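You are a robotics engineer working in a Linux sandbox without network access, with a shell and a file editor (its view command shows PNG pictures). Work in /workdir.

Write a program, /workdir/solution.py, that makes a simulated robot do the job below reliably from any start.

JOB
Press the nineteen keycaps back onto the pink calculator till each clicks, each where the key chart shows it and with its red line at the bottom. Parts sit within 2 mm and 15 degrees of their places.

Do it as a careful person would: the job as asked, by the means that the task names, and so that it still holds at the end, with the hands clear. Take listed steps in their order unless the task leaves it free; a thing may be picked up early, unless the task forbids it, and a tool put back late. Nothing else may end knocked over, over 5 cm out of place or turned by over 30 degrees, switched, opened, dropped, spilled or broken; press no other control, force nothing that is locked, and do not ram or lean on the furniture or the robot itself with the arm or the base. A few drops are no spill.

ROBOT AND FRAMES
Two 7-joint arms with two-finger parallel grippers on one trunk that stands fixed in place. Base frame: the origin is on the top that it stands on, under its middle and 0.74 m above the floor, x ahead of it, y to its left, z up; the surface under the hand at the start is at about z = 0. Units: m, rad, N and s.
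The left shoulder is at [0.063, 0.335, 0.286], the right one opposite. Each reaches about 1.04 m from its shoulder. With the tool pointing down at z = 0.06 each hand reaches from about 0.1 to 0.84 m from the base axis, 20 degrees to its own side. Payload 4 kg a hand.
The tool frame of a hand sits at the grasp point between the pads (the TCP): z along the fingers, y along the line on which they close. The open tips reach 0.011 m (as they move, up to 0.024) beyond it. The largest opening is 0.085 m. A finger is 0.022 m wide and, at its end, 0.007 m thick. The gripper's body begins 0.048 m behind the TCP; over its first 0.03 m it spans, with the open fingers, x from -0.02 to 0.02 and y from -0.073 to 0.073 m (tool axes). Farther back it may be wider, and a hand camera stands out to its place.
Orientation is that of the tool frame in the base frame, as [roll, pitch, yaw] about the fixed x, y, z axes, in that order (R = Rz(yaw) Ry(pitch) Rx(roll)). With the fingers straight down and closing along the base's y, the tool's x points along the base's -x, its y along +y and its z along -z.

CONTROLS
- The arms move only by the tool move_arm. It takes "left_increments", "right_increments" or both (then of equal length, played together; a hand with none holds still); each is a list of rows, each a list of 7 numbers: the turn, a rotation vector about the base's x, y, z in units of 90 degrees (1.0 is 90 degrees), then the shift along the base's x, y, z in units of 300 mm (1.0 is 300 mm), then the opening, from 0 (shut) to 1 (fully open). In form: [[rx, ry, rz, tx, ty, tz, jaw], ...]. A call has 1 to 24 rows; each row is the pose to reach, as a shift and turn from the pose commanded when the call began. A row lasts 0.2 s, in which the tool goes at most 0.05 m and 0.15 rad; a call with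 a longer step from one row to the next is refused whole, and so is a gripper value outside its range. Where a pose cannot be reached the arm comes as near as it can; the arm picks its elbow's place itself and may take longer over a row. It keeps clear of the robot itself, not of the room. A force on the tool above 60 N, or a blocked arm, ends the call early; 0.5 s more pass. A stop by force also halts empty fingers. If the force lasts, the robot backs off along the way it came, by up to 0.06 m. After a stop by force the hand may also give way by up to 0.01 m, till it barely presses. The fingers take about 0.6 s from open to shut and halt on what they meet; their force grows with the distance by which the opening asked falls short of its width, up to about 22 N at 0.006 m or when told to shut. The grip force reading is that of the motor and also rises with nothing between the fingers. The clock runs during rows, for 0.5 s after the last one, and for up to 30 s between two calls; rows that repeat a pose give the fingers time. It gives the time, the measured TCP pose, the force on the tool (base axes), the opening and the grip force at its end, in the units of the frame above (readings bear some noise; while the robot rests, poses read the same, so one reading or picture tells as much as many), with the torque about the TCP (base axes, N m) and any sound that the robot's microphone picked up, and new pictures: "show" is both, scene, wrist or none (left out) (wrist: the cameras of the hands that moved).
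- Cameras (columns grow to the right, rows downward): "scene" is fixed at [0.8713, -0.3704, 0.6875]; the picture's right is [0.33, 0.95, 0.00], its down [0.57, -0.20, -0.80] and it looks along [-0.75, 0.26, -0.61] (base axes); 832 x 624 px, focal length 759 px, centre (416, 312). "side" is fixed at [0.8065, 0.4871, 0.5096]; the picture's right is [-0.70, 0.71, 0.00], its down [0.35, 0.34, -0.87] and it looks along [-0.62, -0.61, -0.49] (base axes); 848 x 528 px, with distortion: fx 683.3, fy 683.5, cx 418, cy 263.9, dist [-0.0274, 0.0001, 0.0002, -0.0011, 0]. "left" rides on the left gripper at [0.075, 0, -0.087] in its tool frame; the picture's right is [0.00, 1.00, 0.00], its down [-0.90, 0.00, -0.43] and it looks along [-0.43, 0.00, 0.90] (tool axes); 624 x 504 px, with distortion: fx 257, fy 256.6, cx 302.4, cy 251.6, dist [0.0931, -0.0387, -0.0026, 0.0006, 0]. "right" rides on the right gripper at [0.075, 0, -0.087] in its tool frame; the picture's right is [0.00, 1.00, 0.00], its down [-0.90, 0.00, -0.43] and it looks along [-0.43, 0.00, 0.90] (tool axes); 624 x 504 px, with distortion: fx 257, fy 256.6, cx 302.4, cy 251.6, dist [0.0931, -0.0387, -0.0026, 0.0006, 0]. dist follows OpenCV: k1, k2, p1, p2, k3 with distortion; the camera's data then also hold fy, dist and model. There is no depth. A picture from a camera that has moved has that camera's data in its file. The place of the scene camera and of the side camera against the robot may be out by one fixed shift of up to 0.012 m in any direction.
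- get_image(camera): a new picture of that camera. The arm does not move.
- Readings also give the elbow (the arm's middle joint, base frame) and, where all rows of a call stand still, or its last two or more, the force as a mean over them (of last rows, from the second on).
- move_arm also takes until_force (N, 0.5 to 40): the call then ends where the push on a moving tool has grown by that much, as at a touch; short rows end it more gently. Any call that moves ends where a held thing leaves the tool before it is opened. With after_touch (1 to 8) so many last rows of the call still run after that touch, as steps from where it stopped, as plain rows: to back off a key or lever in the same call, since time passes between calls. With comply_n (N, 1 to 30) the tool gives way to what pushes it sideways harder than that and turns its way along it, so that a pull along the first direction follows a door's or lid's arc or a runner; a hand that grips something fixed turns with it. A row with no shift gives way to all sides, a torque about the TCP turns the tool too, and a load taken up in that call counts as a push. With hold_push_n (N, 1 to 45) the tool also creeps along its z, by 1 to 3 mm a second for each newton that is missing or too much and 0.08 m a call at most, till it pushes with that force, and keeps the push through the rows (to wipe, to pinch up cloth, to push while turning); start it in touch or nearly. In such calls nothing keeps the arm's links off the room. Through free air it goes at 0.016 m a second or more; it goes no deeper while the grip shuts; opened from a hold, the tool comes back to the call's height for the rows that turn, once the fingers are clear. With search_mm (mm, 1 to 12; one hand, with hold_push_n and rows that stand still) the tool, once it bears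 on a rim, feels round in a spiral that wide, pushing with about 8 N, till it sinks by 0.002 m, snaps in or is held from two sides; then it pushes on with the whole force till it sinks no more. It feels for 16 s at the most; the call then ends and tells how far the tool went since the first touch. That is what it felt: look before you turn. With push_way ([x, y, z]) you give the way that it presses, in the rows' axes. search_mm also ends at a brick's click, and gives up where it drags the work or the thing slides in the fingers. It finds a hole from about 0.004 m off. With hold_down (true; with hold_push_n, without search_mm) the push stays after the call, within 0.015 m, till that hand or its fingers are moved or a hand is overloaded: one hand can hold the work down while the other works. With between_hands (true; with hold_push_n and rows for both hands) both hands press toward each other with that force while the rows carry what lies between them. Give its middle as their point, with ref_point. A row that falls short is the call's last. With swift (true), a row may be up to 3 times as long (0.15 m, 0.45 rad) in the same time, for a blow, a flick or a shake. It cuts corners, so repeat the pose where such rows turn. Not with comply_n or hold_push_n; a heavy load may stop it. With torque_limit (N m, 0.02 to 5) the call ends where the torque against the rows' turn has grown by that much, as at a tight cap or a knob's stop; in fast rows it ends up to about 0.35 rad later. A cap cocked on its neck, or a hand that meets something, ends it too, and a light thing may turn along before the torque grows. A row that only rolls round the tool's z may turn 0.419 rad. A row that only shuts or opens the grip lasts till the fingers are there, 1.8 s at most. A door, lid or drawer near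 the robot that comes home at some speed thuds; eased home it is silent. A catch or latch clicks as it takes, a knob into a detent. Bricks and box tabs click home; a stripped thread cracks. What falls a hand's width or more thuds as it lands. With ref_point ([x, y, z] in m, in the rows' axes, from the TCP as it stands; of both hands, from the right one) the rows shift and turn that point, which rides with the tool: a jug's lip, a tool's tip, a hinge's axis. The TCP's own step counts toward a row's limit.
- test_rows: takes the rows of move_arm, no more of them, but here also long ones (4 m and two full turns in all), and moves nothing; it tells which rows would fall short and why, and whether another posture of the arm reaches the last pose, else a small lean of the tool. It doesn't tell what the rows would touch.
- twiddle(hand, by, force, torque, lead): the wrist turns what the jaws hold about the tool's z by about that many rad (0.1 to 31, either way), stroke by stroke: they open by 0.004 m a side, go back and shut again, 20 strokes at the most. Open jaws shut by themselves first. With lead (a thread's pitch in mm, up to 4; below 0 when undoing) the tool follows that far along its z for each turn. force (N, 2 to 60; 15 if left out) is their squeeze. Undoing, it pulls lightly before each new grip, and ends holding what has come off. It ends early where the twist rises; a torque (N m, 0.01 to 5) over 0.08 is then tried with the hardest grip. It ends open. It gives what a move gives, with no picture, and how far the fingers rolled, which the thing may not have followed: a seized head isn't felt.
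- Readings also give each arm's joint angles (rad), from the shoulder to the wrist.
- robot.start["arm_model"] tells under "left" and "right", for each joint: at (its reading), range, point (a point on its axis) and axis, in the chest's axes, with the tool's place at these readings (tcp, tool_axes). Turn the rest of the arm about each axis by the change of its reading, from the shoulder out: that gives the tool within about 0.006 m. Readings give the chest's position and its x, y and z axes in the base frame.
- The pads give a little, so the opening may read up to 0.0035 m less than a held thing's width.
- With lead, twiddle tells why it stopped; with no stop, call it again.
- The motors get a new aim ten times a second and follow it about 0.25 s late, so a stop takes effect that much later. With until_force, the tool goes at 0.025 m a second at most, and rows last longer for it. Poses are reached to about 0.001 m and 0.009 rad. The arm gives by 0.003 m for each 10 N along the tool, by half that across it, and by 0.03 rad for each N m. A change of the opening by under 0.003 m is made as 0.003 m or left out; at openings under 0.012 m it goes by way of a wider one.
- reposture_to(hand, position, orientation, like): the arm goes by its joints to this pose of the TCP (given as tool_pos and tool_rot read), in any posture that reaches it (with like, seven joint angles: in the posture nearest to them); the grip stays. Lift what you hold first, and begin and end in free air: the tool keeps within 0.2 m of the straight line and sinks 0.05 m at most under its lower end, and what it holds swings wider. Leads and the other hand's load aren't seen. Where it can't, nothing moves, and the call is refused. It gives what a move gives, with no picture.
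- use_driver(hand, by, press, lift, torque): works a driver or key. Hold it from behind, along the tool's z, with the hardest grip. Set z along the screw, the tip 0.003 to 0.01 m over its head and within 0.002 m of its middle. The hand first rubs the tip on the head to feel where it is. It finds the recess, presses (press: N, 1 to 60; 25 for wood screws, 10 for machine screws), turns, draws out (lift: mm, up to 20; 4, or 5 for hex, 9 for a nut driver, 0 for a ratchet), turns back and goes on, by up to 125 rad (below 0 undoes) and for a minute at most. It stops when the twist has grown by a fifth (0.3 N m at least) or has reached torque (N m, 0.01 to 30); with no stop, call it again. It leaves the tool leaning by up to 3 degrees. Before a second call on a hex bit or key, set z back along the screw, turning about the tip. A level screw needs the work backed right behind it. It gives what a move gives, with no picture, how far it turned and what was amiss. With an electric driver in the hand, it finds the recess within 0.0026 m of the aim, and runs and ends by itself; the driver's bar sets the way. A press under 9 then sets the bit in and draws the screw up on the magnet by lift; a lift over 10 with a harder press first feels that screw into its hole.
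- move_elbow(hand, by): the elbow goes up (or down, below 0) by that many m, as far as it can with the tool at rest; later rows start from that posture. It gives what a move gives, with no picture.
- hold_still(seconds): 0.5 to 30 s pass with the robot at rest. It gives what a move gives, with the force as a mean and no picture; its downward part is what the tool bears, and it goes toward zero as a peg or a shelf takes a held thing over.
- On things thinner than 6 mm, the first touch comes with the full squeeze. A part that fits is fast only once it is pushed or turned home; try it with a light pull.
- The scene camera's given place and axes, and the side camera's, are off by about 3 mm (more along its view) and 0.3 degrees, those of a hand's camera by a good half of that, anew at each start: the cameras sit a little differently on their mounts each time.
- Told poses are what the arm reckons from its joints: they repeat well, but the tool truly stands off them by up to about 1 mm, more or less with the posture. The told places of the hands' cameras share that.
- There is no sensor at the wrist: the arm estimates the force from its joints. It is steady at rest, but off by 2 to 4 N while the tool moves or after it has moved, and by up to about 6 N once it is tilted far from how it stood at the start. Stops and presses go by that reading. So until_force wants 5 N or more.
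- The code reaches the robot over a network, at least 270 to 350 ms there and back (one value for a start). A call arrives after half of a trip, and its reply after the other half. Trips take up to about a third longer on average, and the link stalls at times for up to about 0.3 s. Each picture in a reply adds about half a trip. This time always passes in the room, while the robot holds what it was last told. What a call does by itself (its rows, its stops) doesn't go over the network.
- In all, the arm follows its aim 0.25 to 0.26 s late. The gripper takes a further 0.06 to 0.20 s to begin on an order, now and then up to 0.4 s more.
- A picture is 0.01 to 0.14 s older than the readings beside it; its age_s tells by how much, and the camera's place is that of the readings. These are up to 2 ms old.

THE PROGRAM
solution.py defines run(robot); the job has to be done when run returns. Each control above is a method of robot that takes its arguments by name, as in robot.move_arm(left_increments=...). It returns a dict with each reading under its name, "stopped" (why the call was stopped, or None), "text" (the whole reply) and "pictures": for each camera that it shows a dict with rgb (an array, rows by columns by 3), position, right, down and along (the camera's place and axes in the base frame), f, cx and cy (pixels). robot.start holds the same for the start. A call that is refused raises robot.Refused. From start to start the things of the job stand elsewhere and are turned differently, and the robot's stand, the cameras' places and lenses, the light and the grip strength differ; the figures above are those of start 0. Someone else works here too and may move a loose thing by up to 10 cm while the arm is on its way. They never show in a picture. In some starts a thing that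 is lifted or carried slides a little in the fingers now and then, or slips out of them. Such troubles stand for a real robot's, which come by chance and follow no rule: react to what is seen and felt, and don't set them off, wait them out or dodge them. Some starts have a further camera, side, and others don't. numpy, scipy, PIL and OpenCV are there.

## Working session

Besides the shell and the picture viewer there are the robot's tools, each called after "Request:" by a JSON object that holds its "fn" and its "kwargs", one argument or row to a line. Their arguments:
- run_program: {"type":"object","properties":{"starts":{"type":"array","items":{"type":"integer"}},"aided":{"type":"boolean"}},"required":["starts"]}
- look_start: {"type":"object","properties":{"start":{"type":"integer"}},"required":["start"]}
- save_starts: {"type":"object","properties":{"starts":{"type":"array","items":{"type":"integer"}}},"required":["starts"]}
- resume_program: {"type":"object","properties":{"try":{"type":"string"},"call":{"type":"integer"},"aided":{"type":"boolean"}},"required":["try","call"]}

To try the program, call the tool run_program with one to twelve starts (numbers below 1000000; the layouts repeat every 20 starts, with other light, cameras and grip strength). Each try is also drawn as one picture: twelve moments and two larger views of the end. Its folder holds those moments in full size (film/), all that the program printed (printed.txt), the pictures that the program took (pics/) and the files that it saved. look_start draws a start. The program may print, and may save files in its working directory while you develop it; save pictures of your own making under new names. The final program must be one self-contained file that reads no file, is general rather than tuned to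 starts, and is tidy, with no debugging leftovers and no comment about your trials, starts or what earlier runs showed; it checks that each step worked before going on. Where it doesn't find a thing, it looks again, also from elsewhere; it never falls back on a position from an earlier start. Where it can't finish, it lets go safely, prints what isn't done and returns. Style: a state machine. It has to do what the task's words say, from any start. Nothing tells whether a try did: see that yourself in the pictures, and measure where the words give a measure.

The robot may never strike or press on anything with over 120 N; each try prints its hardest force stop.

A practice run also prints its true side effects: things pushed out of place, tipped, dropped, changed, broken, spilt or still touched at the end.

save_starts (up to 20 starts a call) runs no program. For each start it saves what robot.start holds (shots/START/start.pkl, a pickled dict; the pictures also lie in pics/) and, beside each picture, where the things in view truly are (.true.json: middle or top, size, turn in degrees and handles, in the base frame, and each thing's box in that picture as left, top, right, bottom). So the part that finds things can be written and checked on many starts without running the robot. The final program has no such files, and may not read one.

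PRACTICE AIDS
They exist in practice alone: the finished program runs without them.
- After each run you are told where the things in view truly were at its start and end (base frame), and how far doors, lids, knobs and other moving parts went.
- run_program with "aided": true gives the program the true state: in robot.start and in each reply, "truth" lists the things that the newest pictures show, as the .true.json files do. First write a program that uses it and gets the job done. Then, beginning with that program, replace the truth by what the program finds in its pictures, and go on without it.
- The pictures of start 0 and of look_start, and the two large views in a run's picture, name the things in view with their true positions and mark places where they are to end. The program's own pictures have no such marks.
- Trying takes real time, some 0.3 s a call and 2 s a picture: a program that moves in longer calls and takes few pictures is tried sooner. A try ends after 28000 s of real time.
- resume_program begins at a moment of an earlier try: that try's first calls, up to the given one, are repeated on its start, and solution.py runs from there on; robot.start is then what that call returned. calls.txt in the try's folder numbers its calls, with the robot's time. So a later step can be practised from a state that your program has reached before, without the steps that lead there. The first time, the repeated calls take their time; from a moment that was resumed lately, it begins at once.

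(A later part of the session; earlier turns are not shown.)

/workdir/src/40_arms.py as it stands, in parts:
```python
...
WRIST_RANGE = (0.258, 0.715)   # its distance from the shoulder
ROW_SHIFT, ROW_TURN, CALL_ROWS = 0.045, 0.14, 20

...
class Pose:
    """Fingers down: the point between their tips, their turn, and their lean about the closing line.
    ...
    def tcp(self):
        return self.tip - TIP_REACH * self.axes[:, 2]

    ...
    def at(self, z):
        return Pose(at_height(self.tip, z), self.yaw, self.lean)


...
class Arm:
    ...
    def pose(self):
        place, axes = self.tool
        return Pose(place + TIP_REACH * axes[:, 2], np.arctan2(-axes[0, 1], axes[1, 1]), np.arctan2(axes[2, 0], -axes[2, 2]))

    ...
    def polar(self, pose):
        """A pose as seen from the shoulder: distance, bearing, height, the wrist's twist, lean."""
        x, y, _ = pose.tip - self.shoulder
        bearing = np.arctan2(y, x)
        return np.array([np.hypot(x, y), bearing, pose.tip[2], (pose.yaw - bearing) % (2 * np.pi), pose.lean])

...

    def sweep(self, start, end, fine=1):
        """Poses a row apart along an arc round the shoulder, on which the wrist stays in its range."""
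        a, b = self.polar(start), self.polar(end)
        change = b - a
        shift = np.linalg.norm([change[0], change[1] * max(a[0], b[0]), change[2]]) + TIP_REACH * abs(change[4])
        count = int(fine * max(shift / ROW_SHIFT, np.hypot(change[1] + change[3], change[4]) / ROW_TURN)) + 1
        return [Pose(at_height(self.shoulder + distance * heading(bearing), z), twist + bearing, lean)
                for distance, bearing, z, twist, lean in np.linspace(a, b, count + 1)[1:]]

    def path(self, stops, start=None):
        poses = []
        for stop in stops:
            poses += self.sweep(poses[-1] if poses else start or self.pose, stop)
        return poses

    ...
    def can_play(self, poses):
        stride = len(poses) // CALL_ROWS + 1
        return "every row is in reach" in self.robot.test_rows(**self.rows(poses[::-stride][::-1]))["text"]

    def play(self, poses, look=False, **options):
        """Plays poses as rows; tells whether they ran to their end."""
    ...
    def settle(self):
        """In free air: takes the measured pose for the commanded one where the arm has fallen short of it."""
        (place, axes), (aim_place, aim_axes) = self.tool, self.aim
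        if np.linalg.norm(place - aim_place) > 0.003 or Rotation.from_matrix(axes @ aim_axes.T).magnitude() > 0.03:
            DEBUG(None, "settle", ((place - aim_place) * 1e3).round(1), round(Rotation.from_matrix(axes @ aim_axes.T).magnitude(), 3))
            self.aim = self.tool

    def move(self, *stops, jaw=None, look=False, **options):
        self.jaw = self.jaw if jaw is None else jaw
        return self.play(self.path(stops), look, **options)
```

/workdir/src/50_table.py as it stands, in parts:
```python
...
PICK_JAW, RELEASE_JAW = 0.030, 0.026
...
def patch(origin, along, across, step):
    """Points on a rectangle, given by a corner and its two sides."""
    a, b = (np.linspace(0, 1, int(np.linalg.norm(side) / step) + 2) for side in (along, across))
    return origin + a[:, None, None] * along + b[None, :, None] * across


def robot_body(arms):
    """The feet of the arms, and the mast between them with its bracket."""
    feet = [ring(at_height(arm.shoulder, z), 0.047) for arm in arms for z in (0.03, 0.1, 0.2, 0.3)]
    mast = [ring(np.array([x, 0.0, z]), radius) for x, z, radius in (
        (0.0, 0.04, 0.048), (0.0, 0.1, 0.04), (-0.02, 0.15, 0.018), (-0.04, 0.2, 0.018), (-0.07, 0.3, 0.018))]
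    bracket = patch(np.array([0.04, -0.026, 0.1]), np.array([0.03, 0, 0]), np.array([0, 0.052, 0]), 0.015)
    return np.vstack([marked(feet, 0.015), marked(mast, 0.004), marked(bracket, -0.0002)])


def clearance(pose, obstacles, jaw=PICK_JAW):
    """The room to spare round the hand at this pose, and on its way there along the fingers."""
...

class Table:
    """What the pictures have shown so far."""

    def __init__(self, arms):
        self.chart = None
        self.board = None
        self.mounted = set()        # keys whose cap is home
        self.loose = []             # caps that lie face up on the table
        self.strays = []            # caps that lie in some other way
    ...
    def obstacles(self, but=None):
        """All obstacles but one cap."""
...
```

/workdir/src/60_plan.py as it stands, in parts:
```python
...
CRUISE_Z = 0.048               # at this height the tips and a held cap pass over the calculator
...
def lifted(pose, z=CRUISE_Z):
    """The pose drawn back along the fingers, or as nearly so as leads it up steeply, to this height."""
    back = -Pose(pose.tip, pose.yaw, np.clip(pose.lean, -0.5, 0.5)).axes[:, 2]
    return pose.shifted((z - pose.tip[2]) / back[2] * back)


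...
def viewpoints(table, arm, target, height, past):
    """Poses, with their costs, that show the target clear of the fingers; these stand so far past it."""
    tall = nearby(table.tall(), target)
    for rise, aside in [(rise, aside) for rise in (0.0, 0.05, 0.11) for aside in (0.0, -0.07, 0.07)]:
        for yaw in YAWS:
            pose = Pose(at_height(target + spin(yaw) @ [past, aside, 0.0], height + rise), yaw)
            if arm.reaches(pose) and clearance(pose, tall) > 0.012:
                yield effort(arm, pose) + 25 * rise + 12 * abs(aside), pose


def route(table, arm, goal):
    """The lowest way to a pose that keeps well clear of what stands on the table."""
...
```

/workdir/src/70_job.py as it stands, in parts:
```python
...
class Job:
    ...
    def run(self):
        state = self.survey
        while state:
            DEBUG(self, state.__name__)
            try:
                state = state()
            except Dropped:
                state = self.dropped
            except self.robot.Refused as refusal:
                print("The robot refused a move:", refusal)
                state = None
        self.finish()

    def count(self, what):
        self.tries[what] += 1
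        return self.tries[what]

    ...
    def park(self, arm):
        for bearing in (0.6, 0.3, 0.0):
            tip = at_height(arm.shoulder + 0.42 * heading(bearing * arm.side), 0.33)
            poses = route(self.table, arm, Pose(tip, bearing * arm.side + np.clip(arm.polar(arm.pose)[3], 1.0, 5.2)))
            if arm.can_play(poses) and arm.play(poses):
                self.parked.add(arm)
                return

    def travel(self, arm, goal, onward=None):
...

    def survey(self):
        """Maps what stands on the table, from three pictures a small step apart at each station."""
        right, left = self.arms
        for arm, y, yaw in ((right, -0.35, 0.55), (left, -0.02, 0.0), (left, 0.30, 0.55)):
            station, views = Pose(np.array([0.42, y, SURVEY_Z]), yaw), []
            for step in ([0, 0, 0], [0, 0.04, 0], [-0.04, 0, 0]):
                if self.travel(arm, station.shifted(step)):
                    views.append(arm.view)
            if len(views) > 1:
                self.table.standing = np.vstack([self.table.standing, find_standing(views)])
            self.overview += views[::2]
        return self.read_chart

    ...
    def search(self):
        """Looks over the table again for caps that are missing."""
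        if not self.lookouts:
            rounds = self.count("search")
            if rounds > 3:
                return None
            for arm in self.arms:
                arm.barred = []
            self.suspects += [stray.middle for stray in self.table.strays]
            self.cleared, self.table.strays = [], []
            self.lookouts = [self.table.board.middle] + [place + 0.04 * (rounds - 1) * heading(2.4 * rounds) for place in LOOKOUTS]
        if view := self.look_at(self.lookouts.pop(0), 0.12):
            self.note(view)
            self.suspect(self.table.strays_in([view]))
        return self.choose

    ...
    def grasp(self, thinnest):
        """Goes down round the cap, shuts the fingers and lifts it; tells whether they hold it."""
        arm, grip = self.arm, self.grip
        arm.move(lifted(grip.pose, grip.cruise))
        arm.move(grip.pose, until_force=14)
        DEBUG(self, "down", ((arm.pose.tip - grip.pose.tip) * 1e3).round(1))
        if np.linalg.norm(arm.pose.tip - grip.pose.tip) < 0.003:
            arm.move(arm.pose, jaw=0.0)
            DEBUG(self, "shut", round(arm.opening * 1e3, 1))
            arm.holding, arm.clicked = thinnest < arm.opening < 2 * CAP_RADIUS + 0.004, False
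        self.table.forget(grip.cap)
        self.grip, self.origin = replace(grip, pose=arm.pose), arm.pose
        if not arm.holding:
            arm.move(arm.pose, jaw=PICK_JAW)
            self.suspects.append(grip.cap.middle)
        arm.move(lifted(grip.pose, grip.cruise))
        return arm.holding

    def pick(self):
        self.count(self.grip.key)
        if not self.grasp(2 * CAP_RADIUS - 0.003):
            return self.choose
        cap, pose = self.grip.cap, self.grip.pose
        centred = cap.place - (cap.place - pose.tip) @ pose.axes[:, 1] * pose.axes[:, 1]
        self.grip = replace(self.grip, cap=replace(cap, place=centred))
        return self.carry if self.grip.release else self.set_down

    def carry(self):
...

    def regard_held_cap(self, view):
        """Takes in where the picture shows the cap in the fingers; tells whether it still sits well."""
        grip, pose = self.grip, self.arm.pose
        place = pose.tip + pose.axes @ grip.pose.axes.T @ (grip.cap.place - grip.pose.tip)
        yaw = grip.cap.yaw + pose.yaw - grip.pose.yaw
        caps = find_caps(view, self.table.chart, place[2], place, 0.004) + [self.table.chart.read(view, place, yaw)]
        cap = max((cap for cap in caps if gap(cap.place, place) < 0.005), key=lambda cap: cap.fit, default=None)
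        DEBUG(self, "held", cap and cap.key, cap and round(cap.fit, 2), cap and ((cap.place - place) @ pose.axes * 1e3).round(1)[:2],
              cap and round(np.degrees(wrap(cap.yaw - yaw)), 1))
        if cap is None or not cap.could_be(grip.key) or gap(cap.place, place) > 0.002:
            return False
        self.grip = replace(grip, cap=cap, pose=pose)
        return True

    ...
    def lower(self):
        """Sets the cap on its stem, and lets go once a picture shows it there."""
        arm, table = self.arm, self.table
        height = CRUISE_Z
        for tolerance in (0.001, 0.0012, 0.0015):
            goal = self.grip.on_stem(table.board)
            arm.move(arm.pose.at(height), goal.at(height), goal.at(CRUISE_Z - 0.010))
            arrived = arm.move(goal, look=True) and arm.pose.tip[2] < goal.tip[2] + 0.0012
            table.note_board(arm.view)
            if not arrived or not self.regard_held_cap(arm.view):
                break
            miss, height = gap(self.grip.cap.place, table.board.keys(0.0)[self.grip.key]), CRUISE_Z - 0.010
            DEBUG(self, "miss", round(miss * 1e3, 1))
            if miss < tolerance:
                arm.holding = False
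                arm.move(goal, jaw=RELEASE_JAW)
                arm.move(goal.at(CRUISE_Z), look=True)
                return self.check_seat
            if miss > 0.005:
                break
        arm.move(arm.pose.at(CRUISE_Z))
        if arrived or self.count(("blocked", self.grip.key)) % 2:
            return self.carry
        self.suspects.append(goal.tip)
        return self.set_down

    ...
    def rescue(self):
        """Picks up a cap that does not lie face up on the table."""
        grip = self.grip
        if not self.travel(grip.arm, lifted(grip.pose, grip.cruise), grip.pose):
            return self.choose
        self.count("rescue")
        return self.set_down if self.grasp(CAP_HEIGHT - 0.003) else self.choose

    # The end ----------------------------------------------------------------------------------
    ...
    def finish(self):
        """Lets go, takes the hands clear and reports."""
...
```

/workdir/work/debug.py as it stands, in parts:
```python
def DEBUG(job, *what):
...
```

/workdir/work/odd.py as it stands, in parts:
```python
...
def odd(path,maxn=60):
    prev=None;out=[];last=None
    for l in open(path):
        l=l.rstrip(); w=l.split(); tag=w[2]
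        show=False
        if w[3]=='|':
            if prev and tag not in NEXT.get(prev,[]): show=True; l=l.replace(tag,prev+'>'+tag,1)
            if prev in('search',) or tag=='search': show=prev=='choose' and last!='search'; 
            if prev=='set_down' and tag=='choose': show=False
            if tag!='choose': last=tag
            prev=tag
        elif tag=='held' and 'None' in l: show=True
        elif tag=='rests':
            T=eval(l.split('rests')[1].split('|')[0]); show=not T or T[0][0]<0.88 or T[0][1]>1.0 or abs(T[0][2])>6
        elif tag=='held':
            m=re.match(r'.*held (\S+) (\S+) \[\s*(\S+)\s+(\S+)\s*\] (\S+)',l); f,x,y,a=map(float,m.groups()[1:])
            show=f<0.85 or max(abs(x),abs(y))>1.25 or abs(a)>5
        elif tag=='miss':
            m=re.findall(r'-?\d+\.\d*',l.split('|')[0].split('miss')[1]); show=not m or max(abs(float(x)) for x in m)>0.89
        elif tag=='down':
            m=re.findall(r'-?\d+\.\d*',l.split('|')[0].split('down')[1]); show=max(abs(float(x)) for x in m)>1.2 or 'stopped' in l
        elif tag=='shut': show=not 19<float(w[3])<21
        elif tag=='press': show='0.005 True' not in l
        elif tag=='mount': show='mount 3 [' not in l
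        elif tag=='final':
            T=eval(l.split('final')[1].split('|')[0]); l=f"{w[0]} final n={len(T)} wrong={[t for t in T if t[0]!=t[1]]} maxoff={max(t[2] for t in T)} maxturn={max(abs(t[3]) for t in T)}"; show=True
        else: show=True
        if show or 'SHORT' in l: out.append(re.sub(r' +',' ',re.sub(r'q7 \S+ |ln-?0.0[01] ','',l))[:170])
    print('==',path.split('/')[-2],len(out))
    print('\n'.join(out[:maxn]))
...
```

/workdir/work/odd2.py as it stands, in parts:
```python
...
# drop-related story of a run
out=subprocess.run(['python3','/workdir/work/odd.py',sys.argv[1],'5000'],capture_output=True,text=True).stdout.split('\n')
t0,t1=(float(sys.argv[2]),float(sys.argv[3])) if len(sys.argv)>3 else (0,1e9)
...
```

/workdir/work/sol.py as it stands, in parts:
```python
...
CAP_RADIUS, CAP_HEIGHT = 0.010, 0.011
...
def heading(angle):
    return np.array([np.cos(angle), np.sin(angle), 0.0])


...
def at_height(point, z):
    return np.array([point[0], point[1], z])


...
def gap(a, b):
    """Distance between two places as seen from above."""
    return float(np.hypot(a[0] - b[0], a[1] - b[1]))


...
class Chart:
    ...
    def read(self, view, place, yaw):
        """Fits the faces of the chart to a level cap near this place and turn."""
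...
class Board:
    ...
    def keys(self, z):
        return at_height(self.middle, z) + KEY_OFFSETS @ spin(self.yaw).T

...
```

View /workdir/work/a.png

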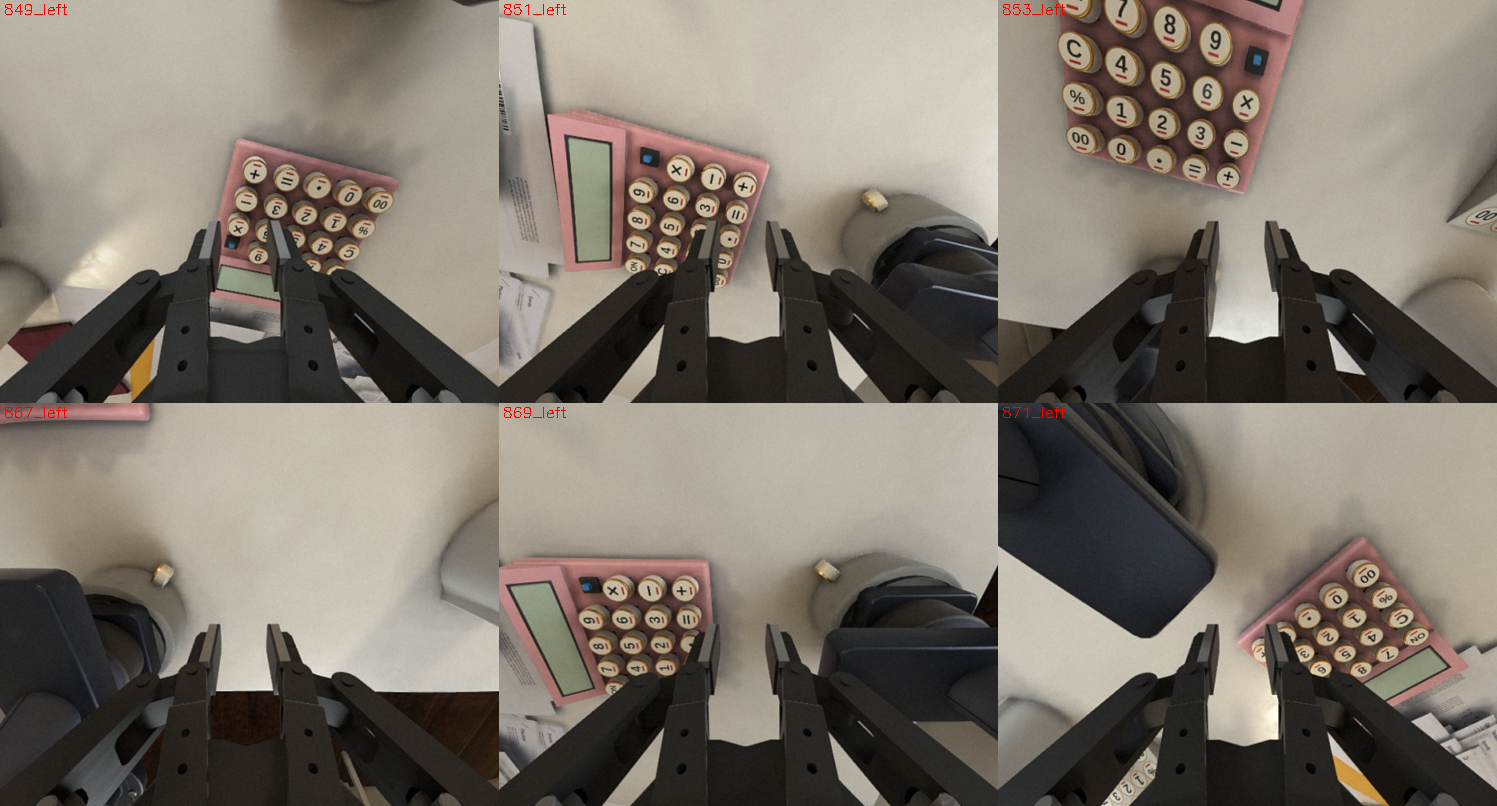

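```bash
cd /workdir && cp -r src src_v3 && python3 - <<'E'
import re
def sub(f,a,b,n=1):
    s=open(f).read(); assert s.count(a)==n,(f,a,s.count(a)); open(f,'w').write(s.replace(a,b))
A,T,P,J='src/40_arms.py','src/50_table.py','src/60_plan.py','src/70_job.py'
sub(A,'''ROW_SHIFT, ROW_TURN''','''CAMERA = np.array([0.075, 0.0, -0.111])     # the hand's camera from the finger tips, in tool axes
ELBOW_UP = (0.36, 0.0, 1.3, 0.0, 1.48)      # the five middle joints in the posture that all plans assume
ROW_SHIFT, ROW_TURN''')
sub(A,'''    def sweep(self''','''    def rest(self, outwards):
        """A pose up and aside, out of the other arm's way."""
        bearing = outwards * self.side
        return Pose(at_height(self.shoulder + 0.42 * heading(bearing), 0.33), bearing + np.clip(self.polar(self.pose)[3], 1.0, 5.2))

    def sweep(self''')
sub(A,'''        return self.play(self.path(stops), look, **options)
''','''        return self.play(self.path(stops), look, **options)

    def reposture(self, pose):
        """Goes to a pose by the joints, into the usual posture; tells whether that could be done."""
        _, bearing, _, twist, _ = self.polar(pose)
        try:
            self.reply = self.robot.reposture_to(
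                hand=self.name, position=pose.tcp.tolist(), orientation=Rotation.from_matrix(pose.axes).as_euler("xyz").tolist(),
                like=[float(-self.side * bearing), *ELBOW_UP, float(self.side * (np.pi - twist))])
        except self.robot.Refused:
            return False
        self.aim, self.barred = (pose.tcp, pose.axes), []
        DEBUG(None, "reposture", self.name, np.round(self.reply[f"{self.name}_joint angles"], 2), ((self.pose.tip - pose.tip) * 1e3).round(1))
        self.settle()
        return not self.reply["stopped"]
''')
sub(T,'''patch(np.array([0.04, -0.026, 0.1]), np.array([0.03, 0, 0]),''','''patch(np.array([0.01, -0.026, 0.1]), np.array([0.06, 0, 0]),''')
sub(T,'''class Table:''','''def in_sight(pose, target, obstacles):
    """Whether nothing tall stands between the hand's camera and the target."""
    line = pose.tip + pose.axes @ CAMERA - target
    offsets = obstacles[obstacles[:, 2] > 0.045, :3] - target
    feet = (offsets @ line / (line @ line)).clip(0, 1)[:, None] * line
    return np.linalg.norm(offsets - feet, axis=1).min(initial=1.0) > 0.016


class Table:''')
sub(P,'''clearance(pose, tall) > 0.012:''','''clearance(pose, tall) > 0.012 and in_sight(pose, target, tall):''')
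sub(J,'''        state = self.survey
''','''        state = self.get_ready
''')
sub(J,'''                state = None
        self.finish()''','''                state = self.resume if self.table.board and self.count("refused") < 5 else None
        self.finish()''')
sub(J,'''        for bearing in (0.6, 0.3, 0.0):
            tip = at_height(arm.shoulder + 0.42 * heading(bearing * arm.side), 0.33)
            poses = route(self.table, arm, Pose(tip, bearing * arm.side + np.clip(arm.polar(arm.pose)[3], 1.0, 5.2)))
            if arm.can_play(poses) and arm.play(poses):
                self.parked.add(arm)
                return
''','''        for outwards in (0.6, 0.3, 0.0):
            poses = route(self.table, arm, arm.rest(outwards))
            if arm.can_play(poses) and arm.play(poses):
                self.parked.add(arm)
                return
        self.unwind(arm)

    def unwind(self, arm):
        """Parks an arm by its joints, which undoes a cramped posture."""
        if arm.pose.tip[2] < 0.29:
            arm.move(arm.pose.at(0.3))
        if arm.pose.tip[2] > 0.21 and any(arm.reposture(arm.rest(outwards)) for outwards in (0.6, 0.0)):
            self.parked.add(arm)

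    def resume(self):
        return self.set_down if self.arm.holding else self.choose
''')
sub(J,'''    def survey(self):''','''    def get_ready(self):
        for arm in self.arms:
            self.unwind(arm)
        return self.survey

    def survey(self):''')
sub(J,'''            for arm in self.arms:
                arm.barred = []
''','''            for arm in self.arms:
                arm.barred = []
                if rounds > 1:
                    self.park(arm)
                    self.unwind(arm)
''')
sub(J,'''        """Goes down round the cap, shuts the fingers and lifts it; tells whether they hold it."""''','''        """Goes down round the cap and shuts the fingers; tells whether they hold it."""''')
sub(J,'''            arm.move(arm.pose, jaw=0.0)
''','''            arm.move(arm.pose, jaw=0.0, look=bool(grip.release))
''')
sub(J,'''            arm.move(arm.pose, jaw=PICK_JAW)
            self.suspects.append(grip.cap.middle)
        arm.move(lifted(grip.pose, grip.cruise))
        return arm.holding
''','''            arm.move(arm.pose, jaw=PICK_JAW)
            arm.move(lifted(grip.pose, grip.cruise))
            self.suspects.append(grip.cap.middle)
        return arm.holding
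''')
sub(J,'''    def pick(self):
        self.count''','''    def pick(self):
        """Grips the cap, notes how it sits in the fingers and lifts it."""
        self.count''')
sub(J,'''        return self.carry if self.grip.release else self.set_down
''','''        fit = self.grip.release and self.regard_held_cap(self.arm.view, 0.003)
        self.arm.move(lifted(pose))
        return self.carry if fit else self.set_down
''')
sub(J,'''    def regard_held_cap(self, view):
        """Takes in where the picture shows the cap in the fingers; tells whether it still sits well."""''','''    def regard_held_cap(self, view, play=0.001):
        """Takes in where the picture shows the cap in the fingers; tells whether it has not slid there."""''')
sub(J,'''gap(cap.place, place) > 0.002:
            return False''','''gap(cap.place, place) > play:
            return False''')
sub(J,'''        """Sets the cap on its stem, and lets go once a picture shows it there."""''','''        """Sets the cap on its stem, and lets go once a picture shows it there or it has clicked."""''')
sub(J,'''            if not arrived or not self.regard_held_cap(arm.view):
                break
            miss, height = gap(self.grip.cap.place, table.board.keys(0.0)[self.grip.key]), CRUISE_Z - 0.010
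            DEBUG(self, "miss", round(miss * 1e3, 1))
            if miss < tolerance:
''','''            miss, height = np.inf, CRUISE_Z - 0.010
            if arrived and self.regard_held_cap(arm.view):
                miss = gap(self.grip.cap.place, table.board.keys(0.0)[self.grip.key])
            DEBUG(self, "miss", round(miss * 1e3, 1))
            if miss < tolerance or arm.clicked:
''')
sub(J,'''        return self.set_down if self.grasp(CAP_HEIGHT - 0.003) else self.choose
''','''        if not self.grasp(CAP_HEIGHT - 0.003):
            return self.choose
        self.arm.move(lifted(grip.pose, grip.cruise))
        return self.set_down
''')
sub(J,'''        except Dropped:
            print("A cap fell while it was being put back.")
        for arm in self.arms:
            if arm not in self.parked:
                self.park(arm)
''','''        except (Dropped, self.robot.Refused):
            print("The cap in the hand could not be put back as planned.")
        for arm in self.arms:
            if arm not in self.parked:
                self.park(arm)
''')
s=open('work/odd.py').read().replace("NEXT={","NEXT={'get_ready':['survey'],")
s=s.replace("    for l in open(path):\n","    for l in open(path):\n        if ' - test' in l or ' barred ' in l: continue\n")
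open('work/odd.py','w').write(s)
E
./build.sh
```

```text
1740 solution.py
```

Request:
{"fn": "run_program", "kwargs": {
  "starts": [27,33,22,23,25,29,30,32]
}}

```text
start 27: the program ran to its end; ended at 638 s after 394 calls; force stops 0; side effects: none; picture: runs/016_start27/film.png
truly, at the start (base frame, m): desk calculator middle [0.211, 0.017, 0.018], turned -90.0 degrees; keycap middle [0.188, -0.099, 0.006], turned -83.0 degrees; keycap middle [0.235, 0.135, 0.006], turned -134.0 degrees; keycap middle [0.269, 0.258, 0.006], turned -54.0 degrees; keycap middle [0.301, -0.108, 0.006], turned -107.0 degrees; keycap middle [0.165, 0.221, 0.006], turned -36.0 degrees; keycap middle [0.158, 0.134, 0.006], turned -113.0 degrees; keycap middle [0.258, 0.356, 0.006], turned 127.0 degrees; keycap middle [0.186, -0.176, 0.006], turned -56.0 degrees; keycap middle [0.286, 0.143, 0.006], turned -3.0 degrees; keycap middle [0.29, 0.188, 0.006], turned 102.0 degrees; keycap middle [0.251, 0.214, 0.006], turned -91.0 degrees; keycap middle [0.168, -0.219, 0.006], turned -150.0 degrees; keycap middle [0.194, 0.262, 0.006], turned -96.0 degrees; keycap middle [0.319, -0.218, 0.006], turned -94.0 degrees; keycap middle [0.239, -0.102, 0.006], turned -105.0 degrees
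truly, at the end (base frame, m): desk calculator middle [0.207, 0.017, 0.018], turned -92.0 degrees; keycap middle [0.227, 0.044, 0.026], turned -92.0 degrees; keycap middle [0.226, 0.017, 0.026], turned -92.0 degrees; keycap middle [0.226, -0.01, 0.026], turned -90.0 degrees; keycap middle [0.225, -0.037, 0.026], turned -92.0 degrees; keycap middle [0.201, 0.072, 0.026], turned -91.0 degrees; keycap middle [0.2, 0.045, 0.026], turned -91.0 degrees; keycap middle [0.199, 0.018, 0.026], turned -92.0 degrees; keycap middle [0.199, -0.009, 0.026], turned -91.0 degrees; keycap middle [0.198, -0.036, 0.026], turned -92.0 degrees; keycap middle [0.174, 0.072, 0.026], turned -94.0 degrees; keycap middle [0.173, 0.045, 0.026], turned -93.0 degrees; keycap middle [0.172, 0.018, 0.026], turned -93.0 degrees; keycap middle [0.172, -0.009, 0.026], turned -94.0 degrees; keycap middle [0.171, -0.036, 0.026], turned -88.0 degrees; keycap middle [0.147, 0.073, 0.026], turned -91.0 degrees
All caps have clicked home and match the chart.

start 33: the program ran to its end; ended at 662 s after 404 calls; force stops 0; side effects: none; picture: runs/016_start33/film.png
truly, at the start (base frame, m): desk calculator middle [0.266, 0.038, 0.018], turned -92.0 degrees; keycap middle [0.225, -0.085, 0.006], turned -103.0 degrees; keycap middle [0.274, 0.146, 0.006], turned -123.0 degrees; keycap middle [0.291, 0.232, 0.006], turned 92.0 degrees; keycap middle [0.349, -0.073, 0.006], turned -98.0 degrees; keycap middle [0.223, 0.25, 0.006], turned -95.0 degrees; keycap middle [0.23, 0.148, 0.006], turned -115.0 degrees; keycap middle [0.215, 0.309, 0.006], turned -19.0 degrees; keycap middle [0.229, -0.135, 0.006], turned 21.0 degrees; keycap middle [0.321, 0.155, 0.006], turned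 -55.0 degrees; keycap middle [0.361, 0.202, 0.006], turned -32.0 degrees; keycap middle [0.25, 0.211, 0.006], turned 79.0 degrees; keycap middle [0.244, -0.183, 0.006], turned -10.0 degrees; keycap middle [0.279, 0.284, 0.006], turned 113.0 degrees; keycap middle [0.36, -0.209, 0.006], turned -12.0 degrees; keycap middle [0.274, -0.085, 0.006], turned -102.0 degrees
truly, at the end (base frame, m): desk calculator middle [0.261, 0.039, 0.018], turned -93.0 degrees; keycap middle [0.282, 0.065, 0.026], turned -94.0 degrees; keycap middle [0.28, 0.038, 0.026], turned -93.0 degrees; keycap middle [0.279, 0.011, 0.026], turned -94.0 degrees; keycap middle [0.278, -0.016, 0.026], turned -91.0 degrees; keycap middle [0.256, 0.093, 0.026], turned -92.0 degrees; keycap middle [0.255, 0.066, 0.026], turned -86.0 degrees; keycap middle [0.253, 0.039, 0.026], turned -92.0 degrees; keycap middle [0.252, 0.012, 0.026], turned -92.0 degrees; keycap middle [0.251, -0.015, 0.026], turned -94.0 degrees; keycap middle [0.229, 0.094, 0.026], turned -88.0 degrees; keycap middle [0.228, 0.067, 0.026], turned -93.0 degrees; keycap middle [0.226, 0.04, 0.026], turned -93.0 degrees; keycap middle [0.225, 0.014, 0.026], turned -94.0 degrees; keycap middle [0.224, -0.013, 0.026], turned -96.0 degrees; keycap middle [0.202, 0.096, 0.026], turned -92.0 degrees
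All caps have clicked home and match the chart.

start 22: the program ran to its end; ended at 601 s after 381 calls; force stops 0; side effects: none; picture: runs/016_start22/film.png
truly, at the start (base frame, m): desk calculator middle [0.196, 0.021, 0.018], turned -92.0 degrees; keycap middle [0.163, -0.092, 0.006], turned -106.0 degrees; keycap middle [0.231, 0.128, 0.006], turned -121.0 degrees; keycap middle [0.176, 0.19, 0.006], turned -83.0 degrees; keycap middle [0.287, -0.088, 0.006], turned -89.0 degrees; keycap middle [0.157, 0.255, 0.006], turned -131.0 degrees; keycap middle [0.168, 0.148, 0.006], turned -90.0 degrees; keycap middle [0.157, 0.375, 0.006], turned -65.0 degrees; keycap middle [0.162, -0.154, 0.006], turned 89.0 degrees; keycap middle [0.287, 0.16, 0.006], turned -72.0 degrees; keycap middle [0.272, 0.209, 0.006], turned 3.0 degrees; keycap middle [0.213, 0.189, 0.006], turned -87.0 degrees; keycap middle [0.173, -0.208, 0.006], turned -58.0 degrees; keycap middle [0.314, 0.321, 0.006], turned -93.0 degrees; keycap middle [0.295, -0.219, 0.006], turned -113.0 degrees; keycap middle [0.228, -0.091, 0.006], turned -107.0 degrees
truly, at the end (base frame, m): desk calculator middle [0.195, 0.022, 0.018], turned -94.0 degrees; keycap middle [0.216, 0.048, 0.026], turned -95.0 degrees; keycap middle [0.214, 0.021, 0.026], turned -95.0 degrees; keycap middle [0.212, -0.006, 0.026], turned -92.0 degrees; keycap middle [0.21, -0.033, 0.026], turned -93.0 degrees; keycap middle [0.191, 0.077, 0.026], turned -93.0 degrees; keycap middle [0.189, 0.05, 0.026], turned -95.0 degrees; keycap middle [0.187, 0.023, 0.026], turned -94.0 degrees; keycap middle [0.185, -0.004, 0.026], turned -97.0 degrees; keycap middle [0.183, -0.031, 0.026], turned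 -94.0 degrees; keycap middle [0.164, 0.079, 0.026], turned -96.0 degrees; keycap middle [0.162, 0.052, 0.026], turned -95.0 degrees; keycap middle [0.16, 0.025, 0.026], turned -93.0 degrees; keycap middle [0.158, -0.002, 0.026], turned -95.0 degrees; keycap middle [0.156, -0.029, 0.026], turned -92.0 degrees; keycap middle [0.137, 0.081, 0.026], turned -92.0 degrees
All caps have clicked home and match the chart.

start 23: the program ran to its end; ended at 1369 s after 503 calls; force stops 0; side effects: none; picture: runs/016_start23/film.png
truly, at the start (base frame, m): desk calculator middle [0.23, 0.03, 0.018], turned -90.0 degrees; keycap middle [0.175, -0.079, 0.006], turned -100.0 degrees; keycap middle [0.234, 0.148, 0.006], turned -113.0 degrees; keycap middle [0.266, 0.244, 0.006], turned -79.0 degrees; keycap middle [0.286, -0.094, 0.006], turned 175.0 degrees; keycap middle [0.247, 0.286, 0.006], turned -88.0 degrees; keycap middle [0.172, 0.169, 0.006], turned -116.0 degrees; keycap middle [0.193, 0.405, 0.006], turned -59.0 degrees; keycap middle [0.18, -0.125, 0.006], turned -69.0 degrees; keycap middle [0.285, 0.133, 0.006], turned -71.0 degrees; keycap middle [0.29, 0.184, 0.006], turned -12.0 degrees; keycap middle [0.182, 0.244, 0.006], turned -87.0 degrees; keycap middle [0.188, -0.174, 0.006], turned -20.0 degrees; keycap middle [0.286, 0.377, 0.006], turned 115.0 degrees; keycap middle [0.306, -0.195, 0.006], turned -63.0 degrees; keycap middle [0.223, -0.098, 0.006], turned -120.0 degrees
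truly, at the end (base frame, m): desk calculator middle [0.227, 0.033, 0.018], turned -92.0 degrees; keycap middle [0.247, 0.059, 0.026], turned -92.0 degrees; keycap middle [0.246, 0.033, 0.026], turned -91.0 degrees; keycap middle [0.266, 0.244, 0.006], turned -79.0 degrees; keycap middle [0.244, -0.021, 0.026], turned -92.0 degrees; keycap middle [0.221, 0.087, 0.026], turned -91.0 degrees; keycap middle [0.22, 0.06, 0.026], turned -94.0 degrees; keycap middle [0.219, 0.033, 0.026], turned -90.0 degrees; keycap middle [0.218, 0.006, 0.026], turned -92.0 degrees; keycap middle [0.217, -0.021, 0.026], turned -94.0 degrees; keycap middle [0.194, 0.088, 0.026], turned -93.0 degrees; keycap middle [0.193, 0.061, 0.026], turned -91.0 degrees; keycap middle [0.192, 0.034, 0.026], turned -93.0 degrees; keycap middle [0.191, 0.007, 0.026], turned -91.0 degrees; keycap middle [0.306, -0.195, 0.006], turned -63.0 degrees; keycap middle [0.167, 0.089, 0.026], turned -93.0 degrees
Not done: row 1, key 4.
Not done: row 3, key 5.
Not done: row 4, key 3.
Not done: row 4, key 4.

start 25: the program ran to its end; ended at 715 s after 436 calls; force stops 0; side effects: none; picture: runs/016_start25/film.png
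truly, at the start (base frame, m): desk calculator middle [0.274, -0.133, 0.018], turned -91.0 degrees; keycap middle [0.217, -0.257, 0.006], turned -175.0 degrees; keycap middle [0.296, 0.006, 0.006], turned -143.0 degrees; keycap middle [0.214, 0.048, 0.006], turned -115.0 degrees; keycap middle [0.304, -0.248, 0.006], turned -85.0 degrees; keycap middle [0.222, 0.109, 0.006], turned -103.0 degrees; keycap middle [0.219, 0.005, 0.006], turned -168.0 degrees; keycap middle [0.338, 0.184, 0.006], turned -24.0 degrees; keycap middle [0.348, -0.252, 0.006], turned -55.0 degrees; keycap middle [0.344, 0.017, 0.006], turned -166.0 degrees; keycap middle [0.33, 0.106, 0.006], turned -79.0 degrees; keycap middle [0.269, 0.052, 0.006], turned -61.0 degrees; keycap middle [0.219, -0.32, 0.006], turned -28.0 degrees; keycap middle [0.213, 0.17, 0.006], turned 4.0 degrees; keycap middle [0.336, -0.405, 0.006], turned 99.0 degrees; keycap middle [0.258, -0.246, 0.006], turned 7.0 degrees
truly, at the end (base frame, m): desk calculator middle [0.274, -0.138, 0.018], turned -90.0 degrees; keycap middle [0.293, -0.111, 0.026], turned -86.0 degrees; keycap middle [0.293, -0.138, 0.026], turned -91.0 degrees; keycap middle [0.293, -0.165, 0.026], turned -91.0 degrees; keycap middle [0.293, -0.192, 0.026], turned -89.0 degrees; keycap middle [0.266, -0.084, 0.026], turned -90.0 degrees; keycap middle [0.266, -0.111, 0.026], turned -88.0 degrees; keycap middle [0.266, -0.138, 0.026], turned -90.0 degrees; keycap middle [0.266, -0.165, 0.026], turned -90.0 degrees; keycap middle [0.266, -0.192, 0.026], turned -90.0 degrees; keycap middle [0.239, -0.084, 0.026], turned -91.0 degrees; keycap middle [0.239, -0.111, 0.026], turned -90.0 degrees; keycap middle [0.239, -0.138, 0.026], turned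 -89.0 degrees; keycap middle [0.239, -0.165, 0.026], turned -89.0 degrees; keycap middle [0.239, -0.192, 0.026], turned -90.0 degrees; keycap middle [0.212, -0.084, 0.026], turned -90.0 degrees
All caps have clicked home and match the chart.

start 29: the program ran to its end; ended at 639 s after 388 calls; force stops 0; side effects: none; picture: runs/016_start29/film.png
truly, at the start (base frame, m): desk calculator middle [0.222, 0.02, 0.018], turned -87.0 degrees; keycap middle [0.162, -0.087, 0.006], turned -93.0 degrees; keycap middle [0.242, 0.164, 0.006], turned -100.0 degrees; keycap middle [0.183, 0.202, 0.006], turned -85.0 degrees; keycap middle [0.288, -0.123, 0.006], turned -98.0 degrees; keycap middle [0.28, 0.217, 0.006], turned 16.0 degrees; keycap middle [0.198, 0.161, 0.006], turned -103.0 degrees; keycap middle [0.182, 0.325, 0.006], turned -117.0 degrees; keycap middle [0.155, -0.138, 0.006], turned -32.0 degrees; keycap middle [0.286, 0.127, 0.006], turned 64.0 degrees; keycap middle [0.325, 0.205, 0.006], turned -30.0 degrees; keycap middle [0.226, 0.209, 0.006], turned -90.0 degrees; keycap middle [0.18, -0.212, 0.006], turned -53.0 degrees; keycap middle [0.214, 0.261, 0.006], turned -72.0 degrees; keycap middle [0.318, -0.164, 0.006], turned -107.0 degrees; keycap middle [0.242, -0.099, 0.006], turned -107.0 degrees
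truly, at the end (base frame, m): desk calculator middle [0.221, 0.018, 0.018], turned -87.0 degrees; keycap middle [0.238, 0.046, 0.026], turned -88.0 degrees; keycap middle [0.24, 0.019, 0.026], turned -87.0 degrees; keycap middle [0.241, -0.008, 0.026], turned -88.0 degrees; keycap middle [0.243, -0.035, 0.026], turned -87.0 degrees; keycap middle [0.21, 0.071, 0.026], turned -89.0 degrees; keycap middle [0.211, 0.044, 0.026], turned -88.0 degrees; keycap middle [0.213, 0.018, 0.026], turned -89.0 degrees; keycap middle [0.214, -0.009, 0.026], turned -89.0 degrees; keycap middle [0.216, -0.036, 0.026], turned -86.0 degrees; keycap middle [0.183, 0.07, 0.026], turned -85.0 degrees; keycap middle [0.184, 0.043, 0.026], turned -88.0 degrees; keycap middle [0.186, 0.016, 0.026], turned -86.0 degrees; keycap middle [0.187, -0.011, 0.026], turned -87.0 degrees; keycap middle [0.189, -0.038, 0.026], turned -84.0 degrees; keycap middle [0.156, 0.068, 0.026], turned -87.0 degrees
All caps have clicked home and match the chart.

start 30: the program ran to its end; ended at 658 s after 400 calls; force stops 0; side effects: none; picture: runs/016_start30/film.png
truly, at the start (base frame, m): desk calculator middle [0.22, 0.032, 0.018], turned -90.0 degrees; keycap middle [0.287, -0.145, 0.006], turned -62.0 degrees; keycap middle [0.235, 0.149, 0.006], turned -130.0 degrees; keycap middle [0.191, 0.214, 0.006], turned -80.0 degrees; keycap middle [0.273, -0.096, 0.006], turned -93.0 degrees; keycap middle [0.157, 0.264, 0.006], turned -119.0 degrees; keycap middle [0.155, 0.155, 0.006], turned -106.0 degrees; keycap middle [0.232, 0.319, 0.006], turned 115.0 degrees; keycap middle [0.179, -0.136, 0.006], turned -61.0 degrees; keycap middle [0.29, 0.158, 0.006], turned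 -54.0 degrees; keycap middle [0.28, 0.209, 0.006], turned -85.0 degrees; keycap middle [0.23, 0.197, 0.006], turned -88.0 degrees; keycap middle [0.21, -0.198, 0.006], turned -70.0 degrees; keycap middle [0.318, 0.248, 0.006], turned 176.0 degrees; keycap middle [0.323, -0.215, 0.006], turned -90.0 degrees; keycap middle [0.224, -0.102, 0.006], turned -95.0 degrees
truly, at the end (base frame, m): desk calculator middle [0.22, 0.034, 0.018], turned -91.0 degrees; keycap middle [0.239, 0.06, 0.026], turned -89.0 degrees; keycap middle [0.239, 0.033, 0.026], turned -92.0 degrees; keycap middle [0.238, 0.006, 0.026], turned -90.0 degrees; keycap middle [0.238, -0.021, 0.026], turned -92.0 degrees; keycap middle [0.213, 0.088, 0.026], turned -92.0 degrees; keycap middle [0.213, 0.061, 0.026], turned -87.0 degrees; keycap middle [0.212, 0.034, 0.026], turned -91.0 degrees; keycap middle [0.211, 0.007, 0.026], turned -96.0 degrees; keycap middle [0.211, -0.02, 0.026], turned -87.0 degrees; keycap middle [0.186, 0.089, 0.026], turned -90.0 degrees; keycap middle [0.186, 0.062, 0.026], turned -92.0 degrees; keycap middle [0.185, 0.035, 0.026], turned -89.0 degrees; keycap middle [0.184, 0.008, 0.026], turned -91.0 degrees; keycap middle [0.184, -0.019, 0.026], turned -91.0 degrees; keycap middle [0.159, 0.089, 0.026], turned -90.0 degrees
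All caps have clicked home and match the chart.

start 32: the program ran to its end; ended at 696 s after 415 calls; force stops 0; side effects: none; picture: runs/016_start32/film.png
truly, at the start (base frame, m): desk calculator middle [0.282, -0.031, 0.018], turned -92.0 degrees; keycap middle [0.226, -0.159, 0.006], turned 27.0 degrees; keycap middle [0.338, 0.144, 0.006], turned -123.0 degrees; keycap middle [0.208, 0.149, 0.006], turned -80.0 degrees; keycap middle [0.344, -0.147, 0.006], turned -94.0 degrees; keycap middle [0.271, 0.111, 0.006], turned 73.0 degrees; keycap middle [0.219, 0.088, 0.006], turned -100.0 degrees; keycap middle [0.316, 0.279, 0.006], turned -33.0 degrees; keycap middle [0.231, -0.215, 0.006], turned 89.0 degrees; keycap middle [0.328, 0.087, 0.006], turned -108.0 degrees; keycap middle [0.388, 0.123, 0.006], turned -132.0 degrees; keycap middle [0.224, 0.19, 0.006], turned -70.0 degrees; keycap middle [0.33, -0.198, 0.006], turned -22.0 degrees; keycap middle [0.281, 0.158, 0.006], turned -70.0 degrees; keycap middle [0.352, -0.284, 0.006], turned 62.0 degrees; keycap middle [0.306, -0.152, 0.006], turned -105.0 degrees
truly, at the end (base frame, m): desk calculator middle [0.281, -0.03, 0.018], turned -92.0 degrees; keycap middle [0.301, -0.004, 0.026], turned -93.0 degrees; keycap middle [0.3, -0.031, 0.026], turned -92.0 degrees; keycap middle [0.299, -0.058, 0.026], turned -91.0 degrees; keycap middle [0.298, -0.085, 0.026], turned -94.0 degrees; keycap middle [0.275, 0.024, 0.026], turned -91.0 degrees; keycap middle [0.274, -0.003, 0.026], turned -90.0 degrees; keycap middle [0.273, -0.03, 0.026], turned -92.0 degrees; keycap middle [0.272, -0.056, 0.026], turned -93.0 degrees; keycap middle [0.271, -0.083, 0.026],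 turned -92.0 degrees; keycap middle [0.248, 0.025, 0.026], turned -94.0 degrees; keycap middle [0.247, -0.001, 0.026], turned -93.0 degrees; keycap middle [0.246, -0.028, 0.026], turned -92.0 degrees; keycap middle [0.245, -0.055, 0.026], turned -93.0 degrees; keycap middle [0.244, -0.082, 0.026], turned -95.0 degrees; keycap middle [0.221, 0.027, 0.026], turned -93.0 degrees
All caps have clicked home and match the chart.
```

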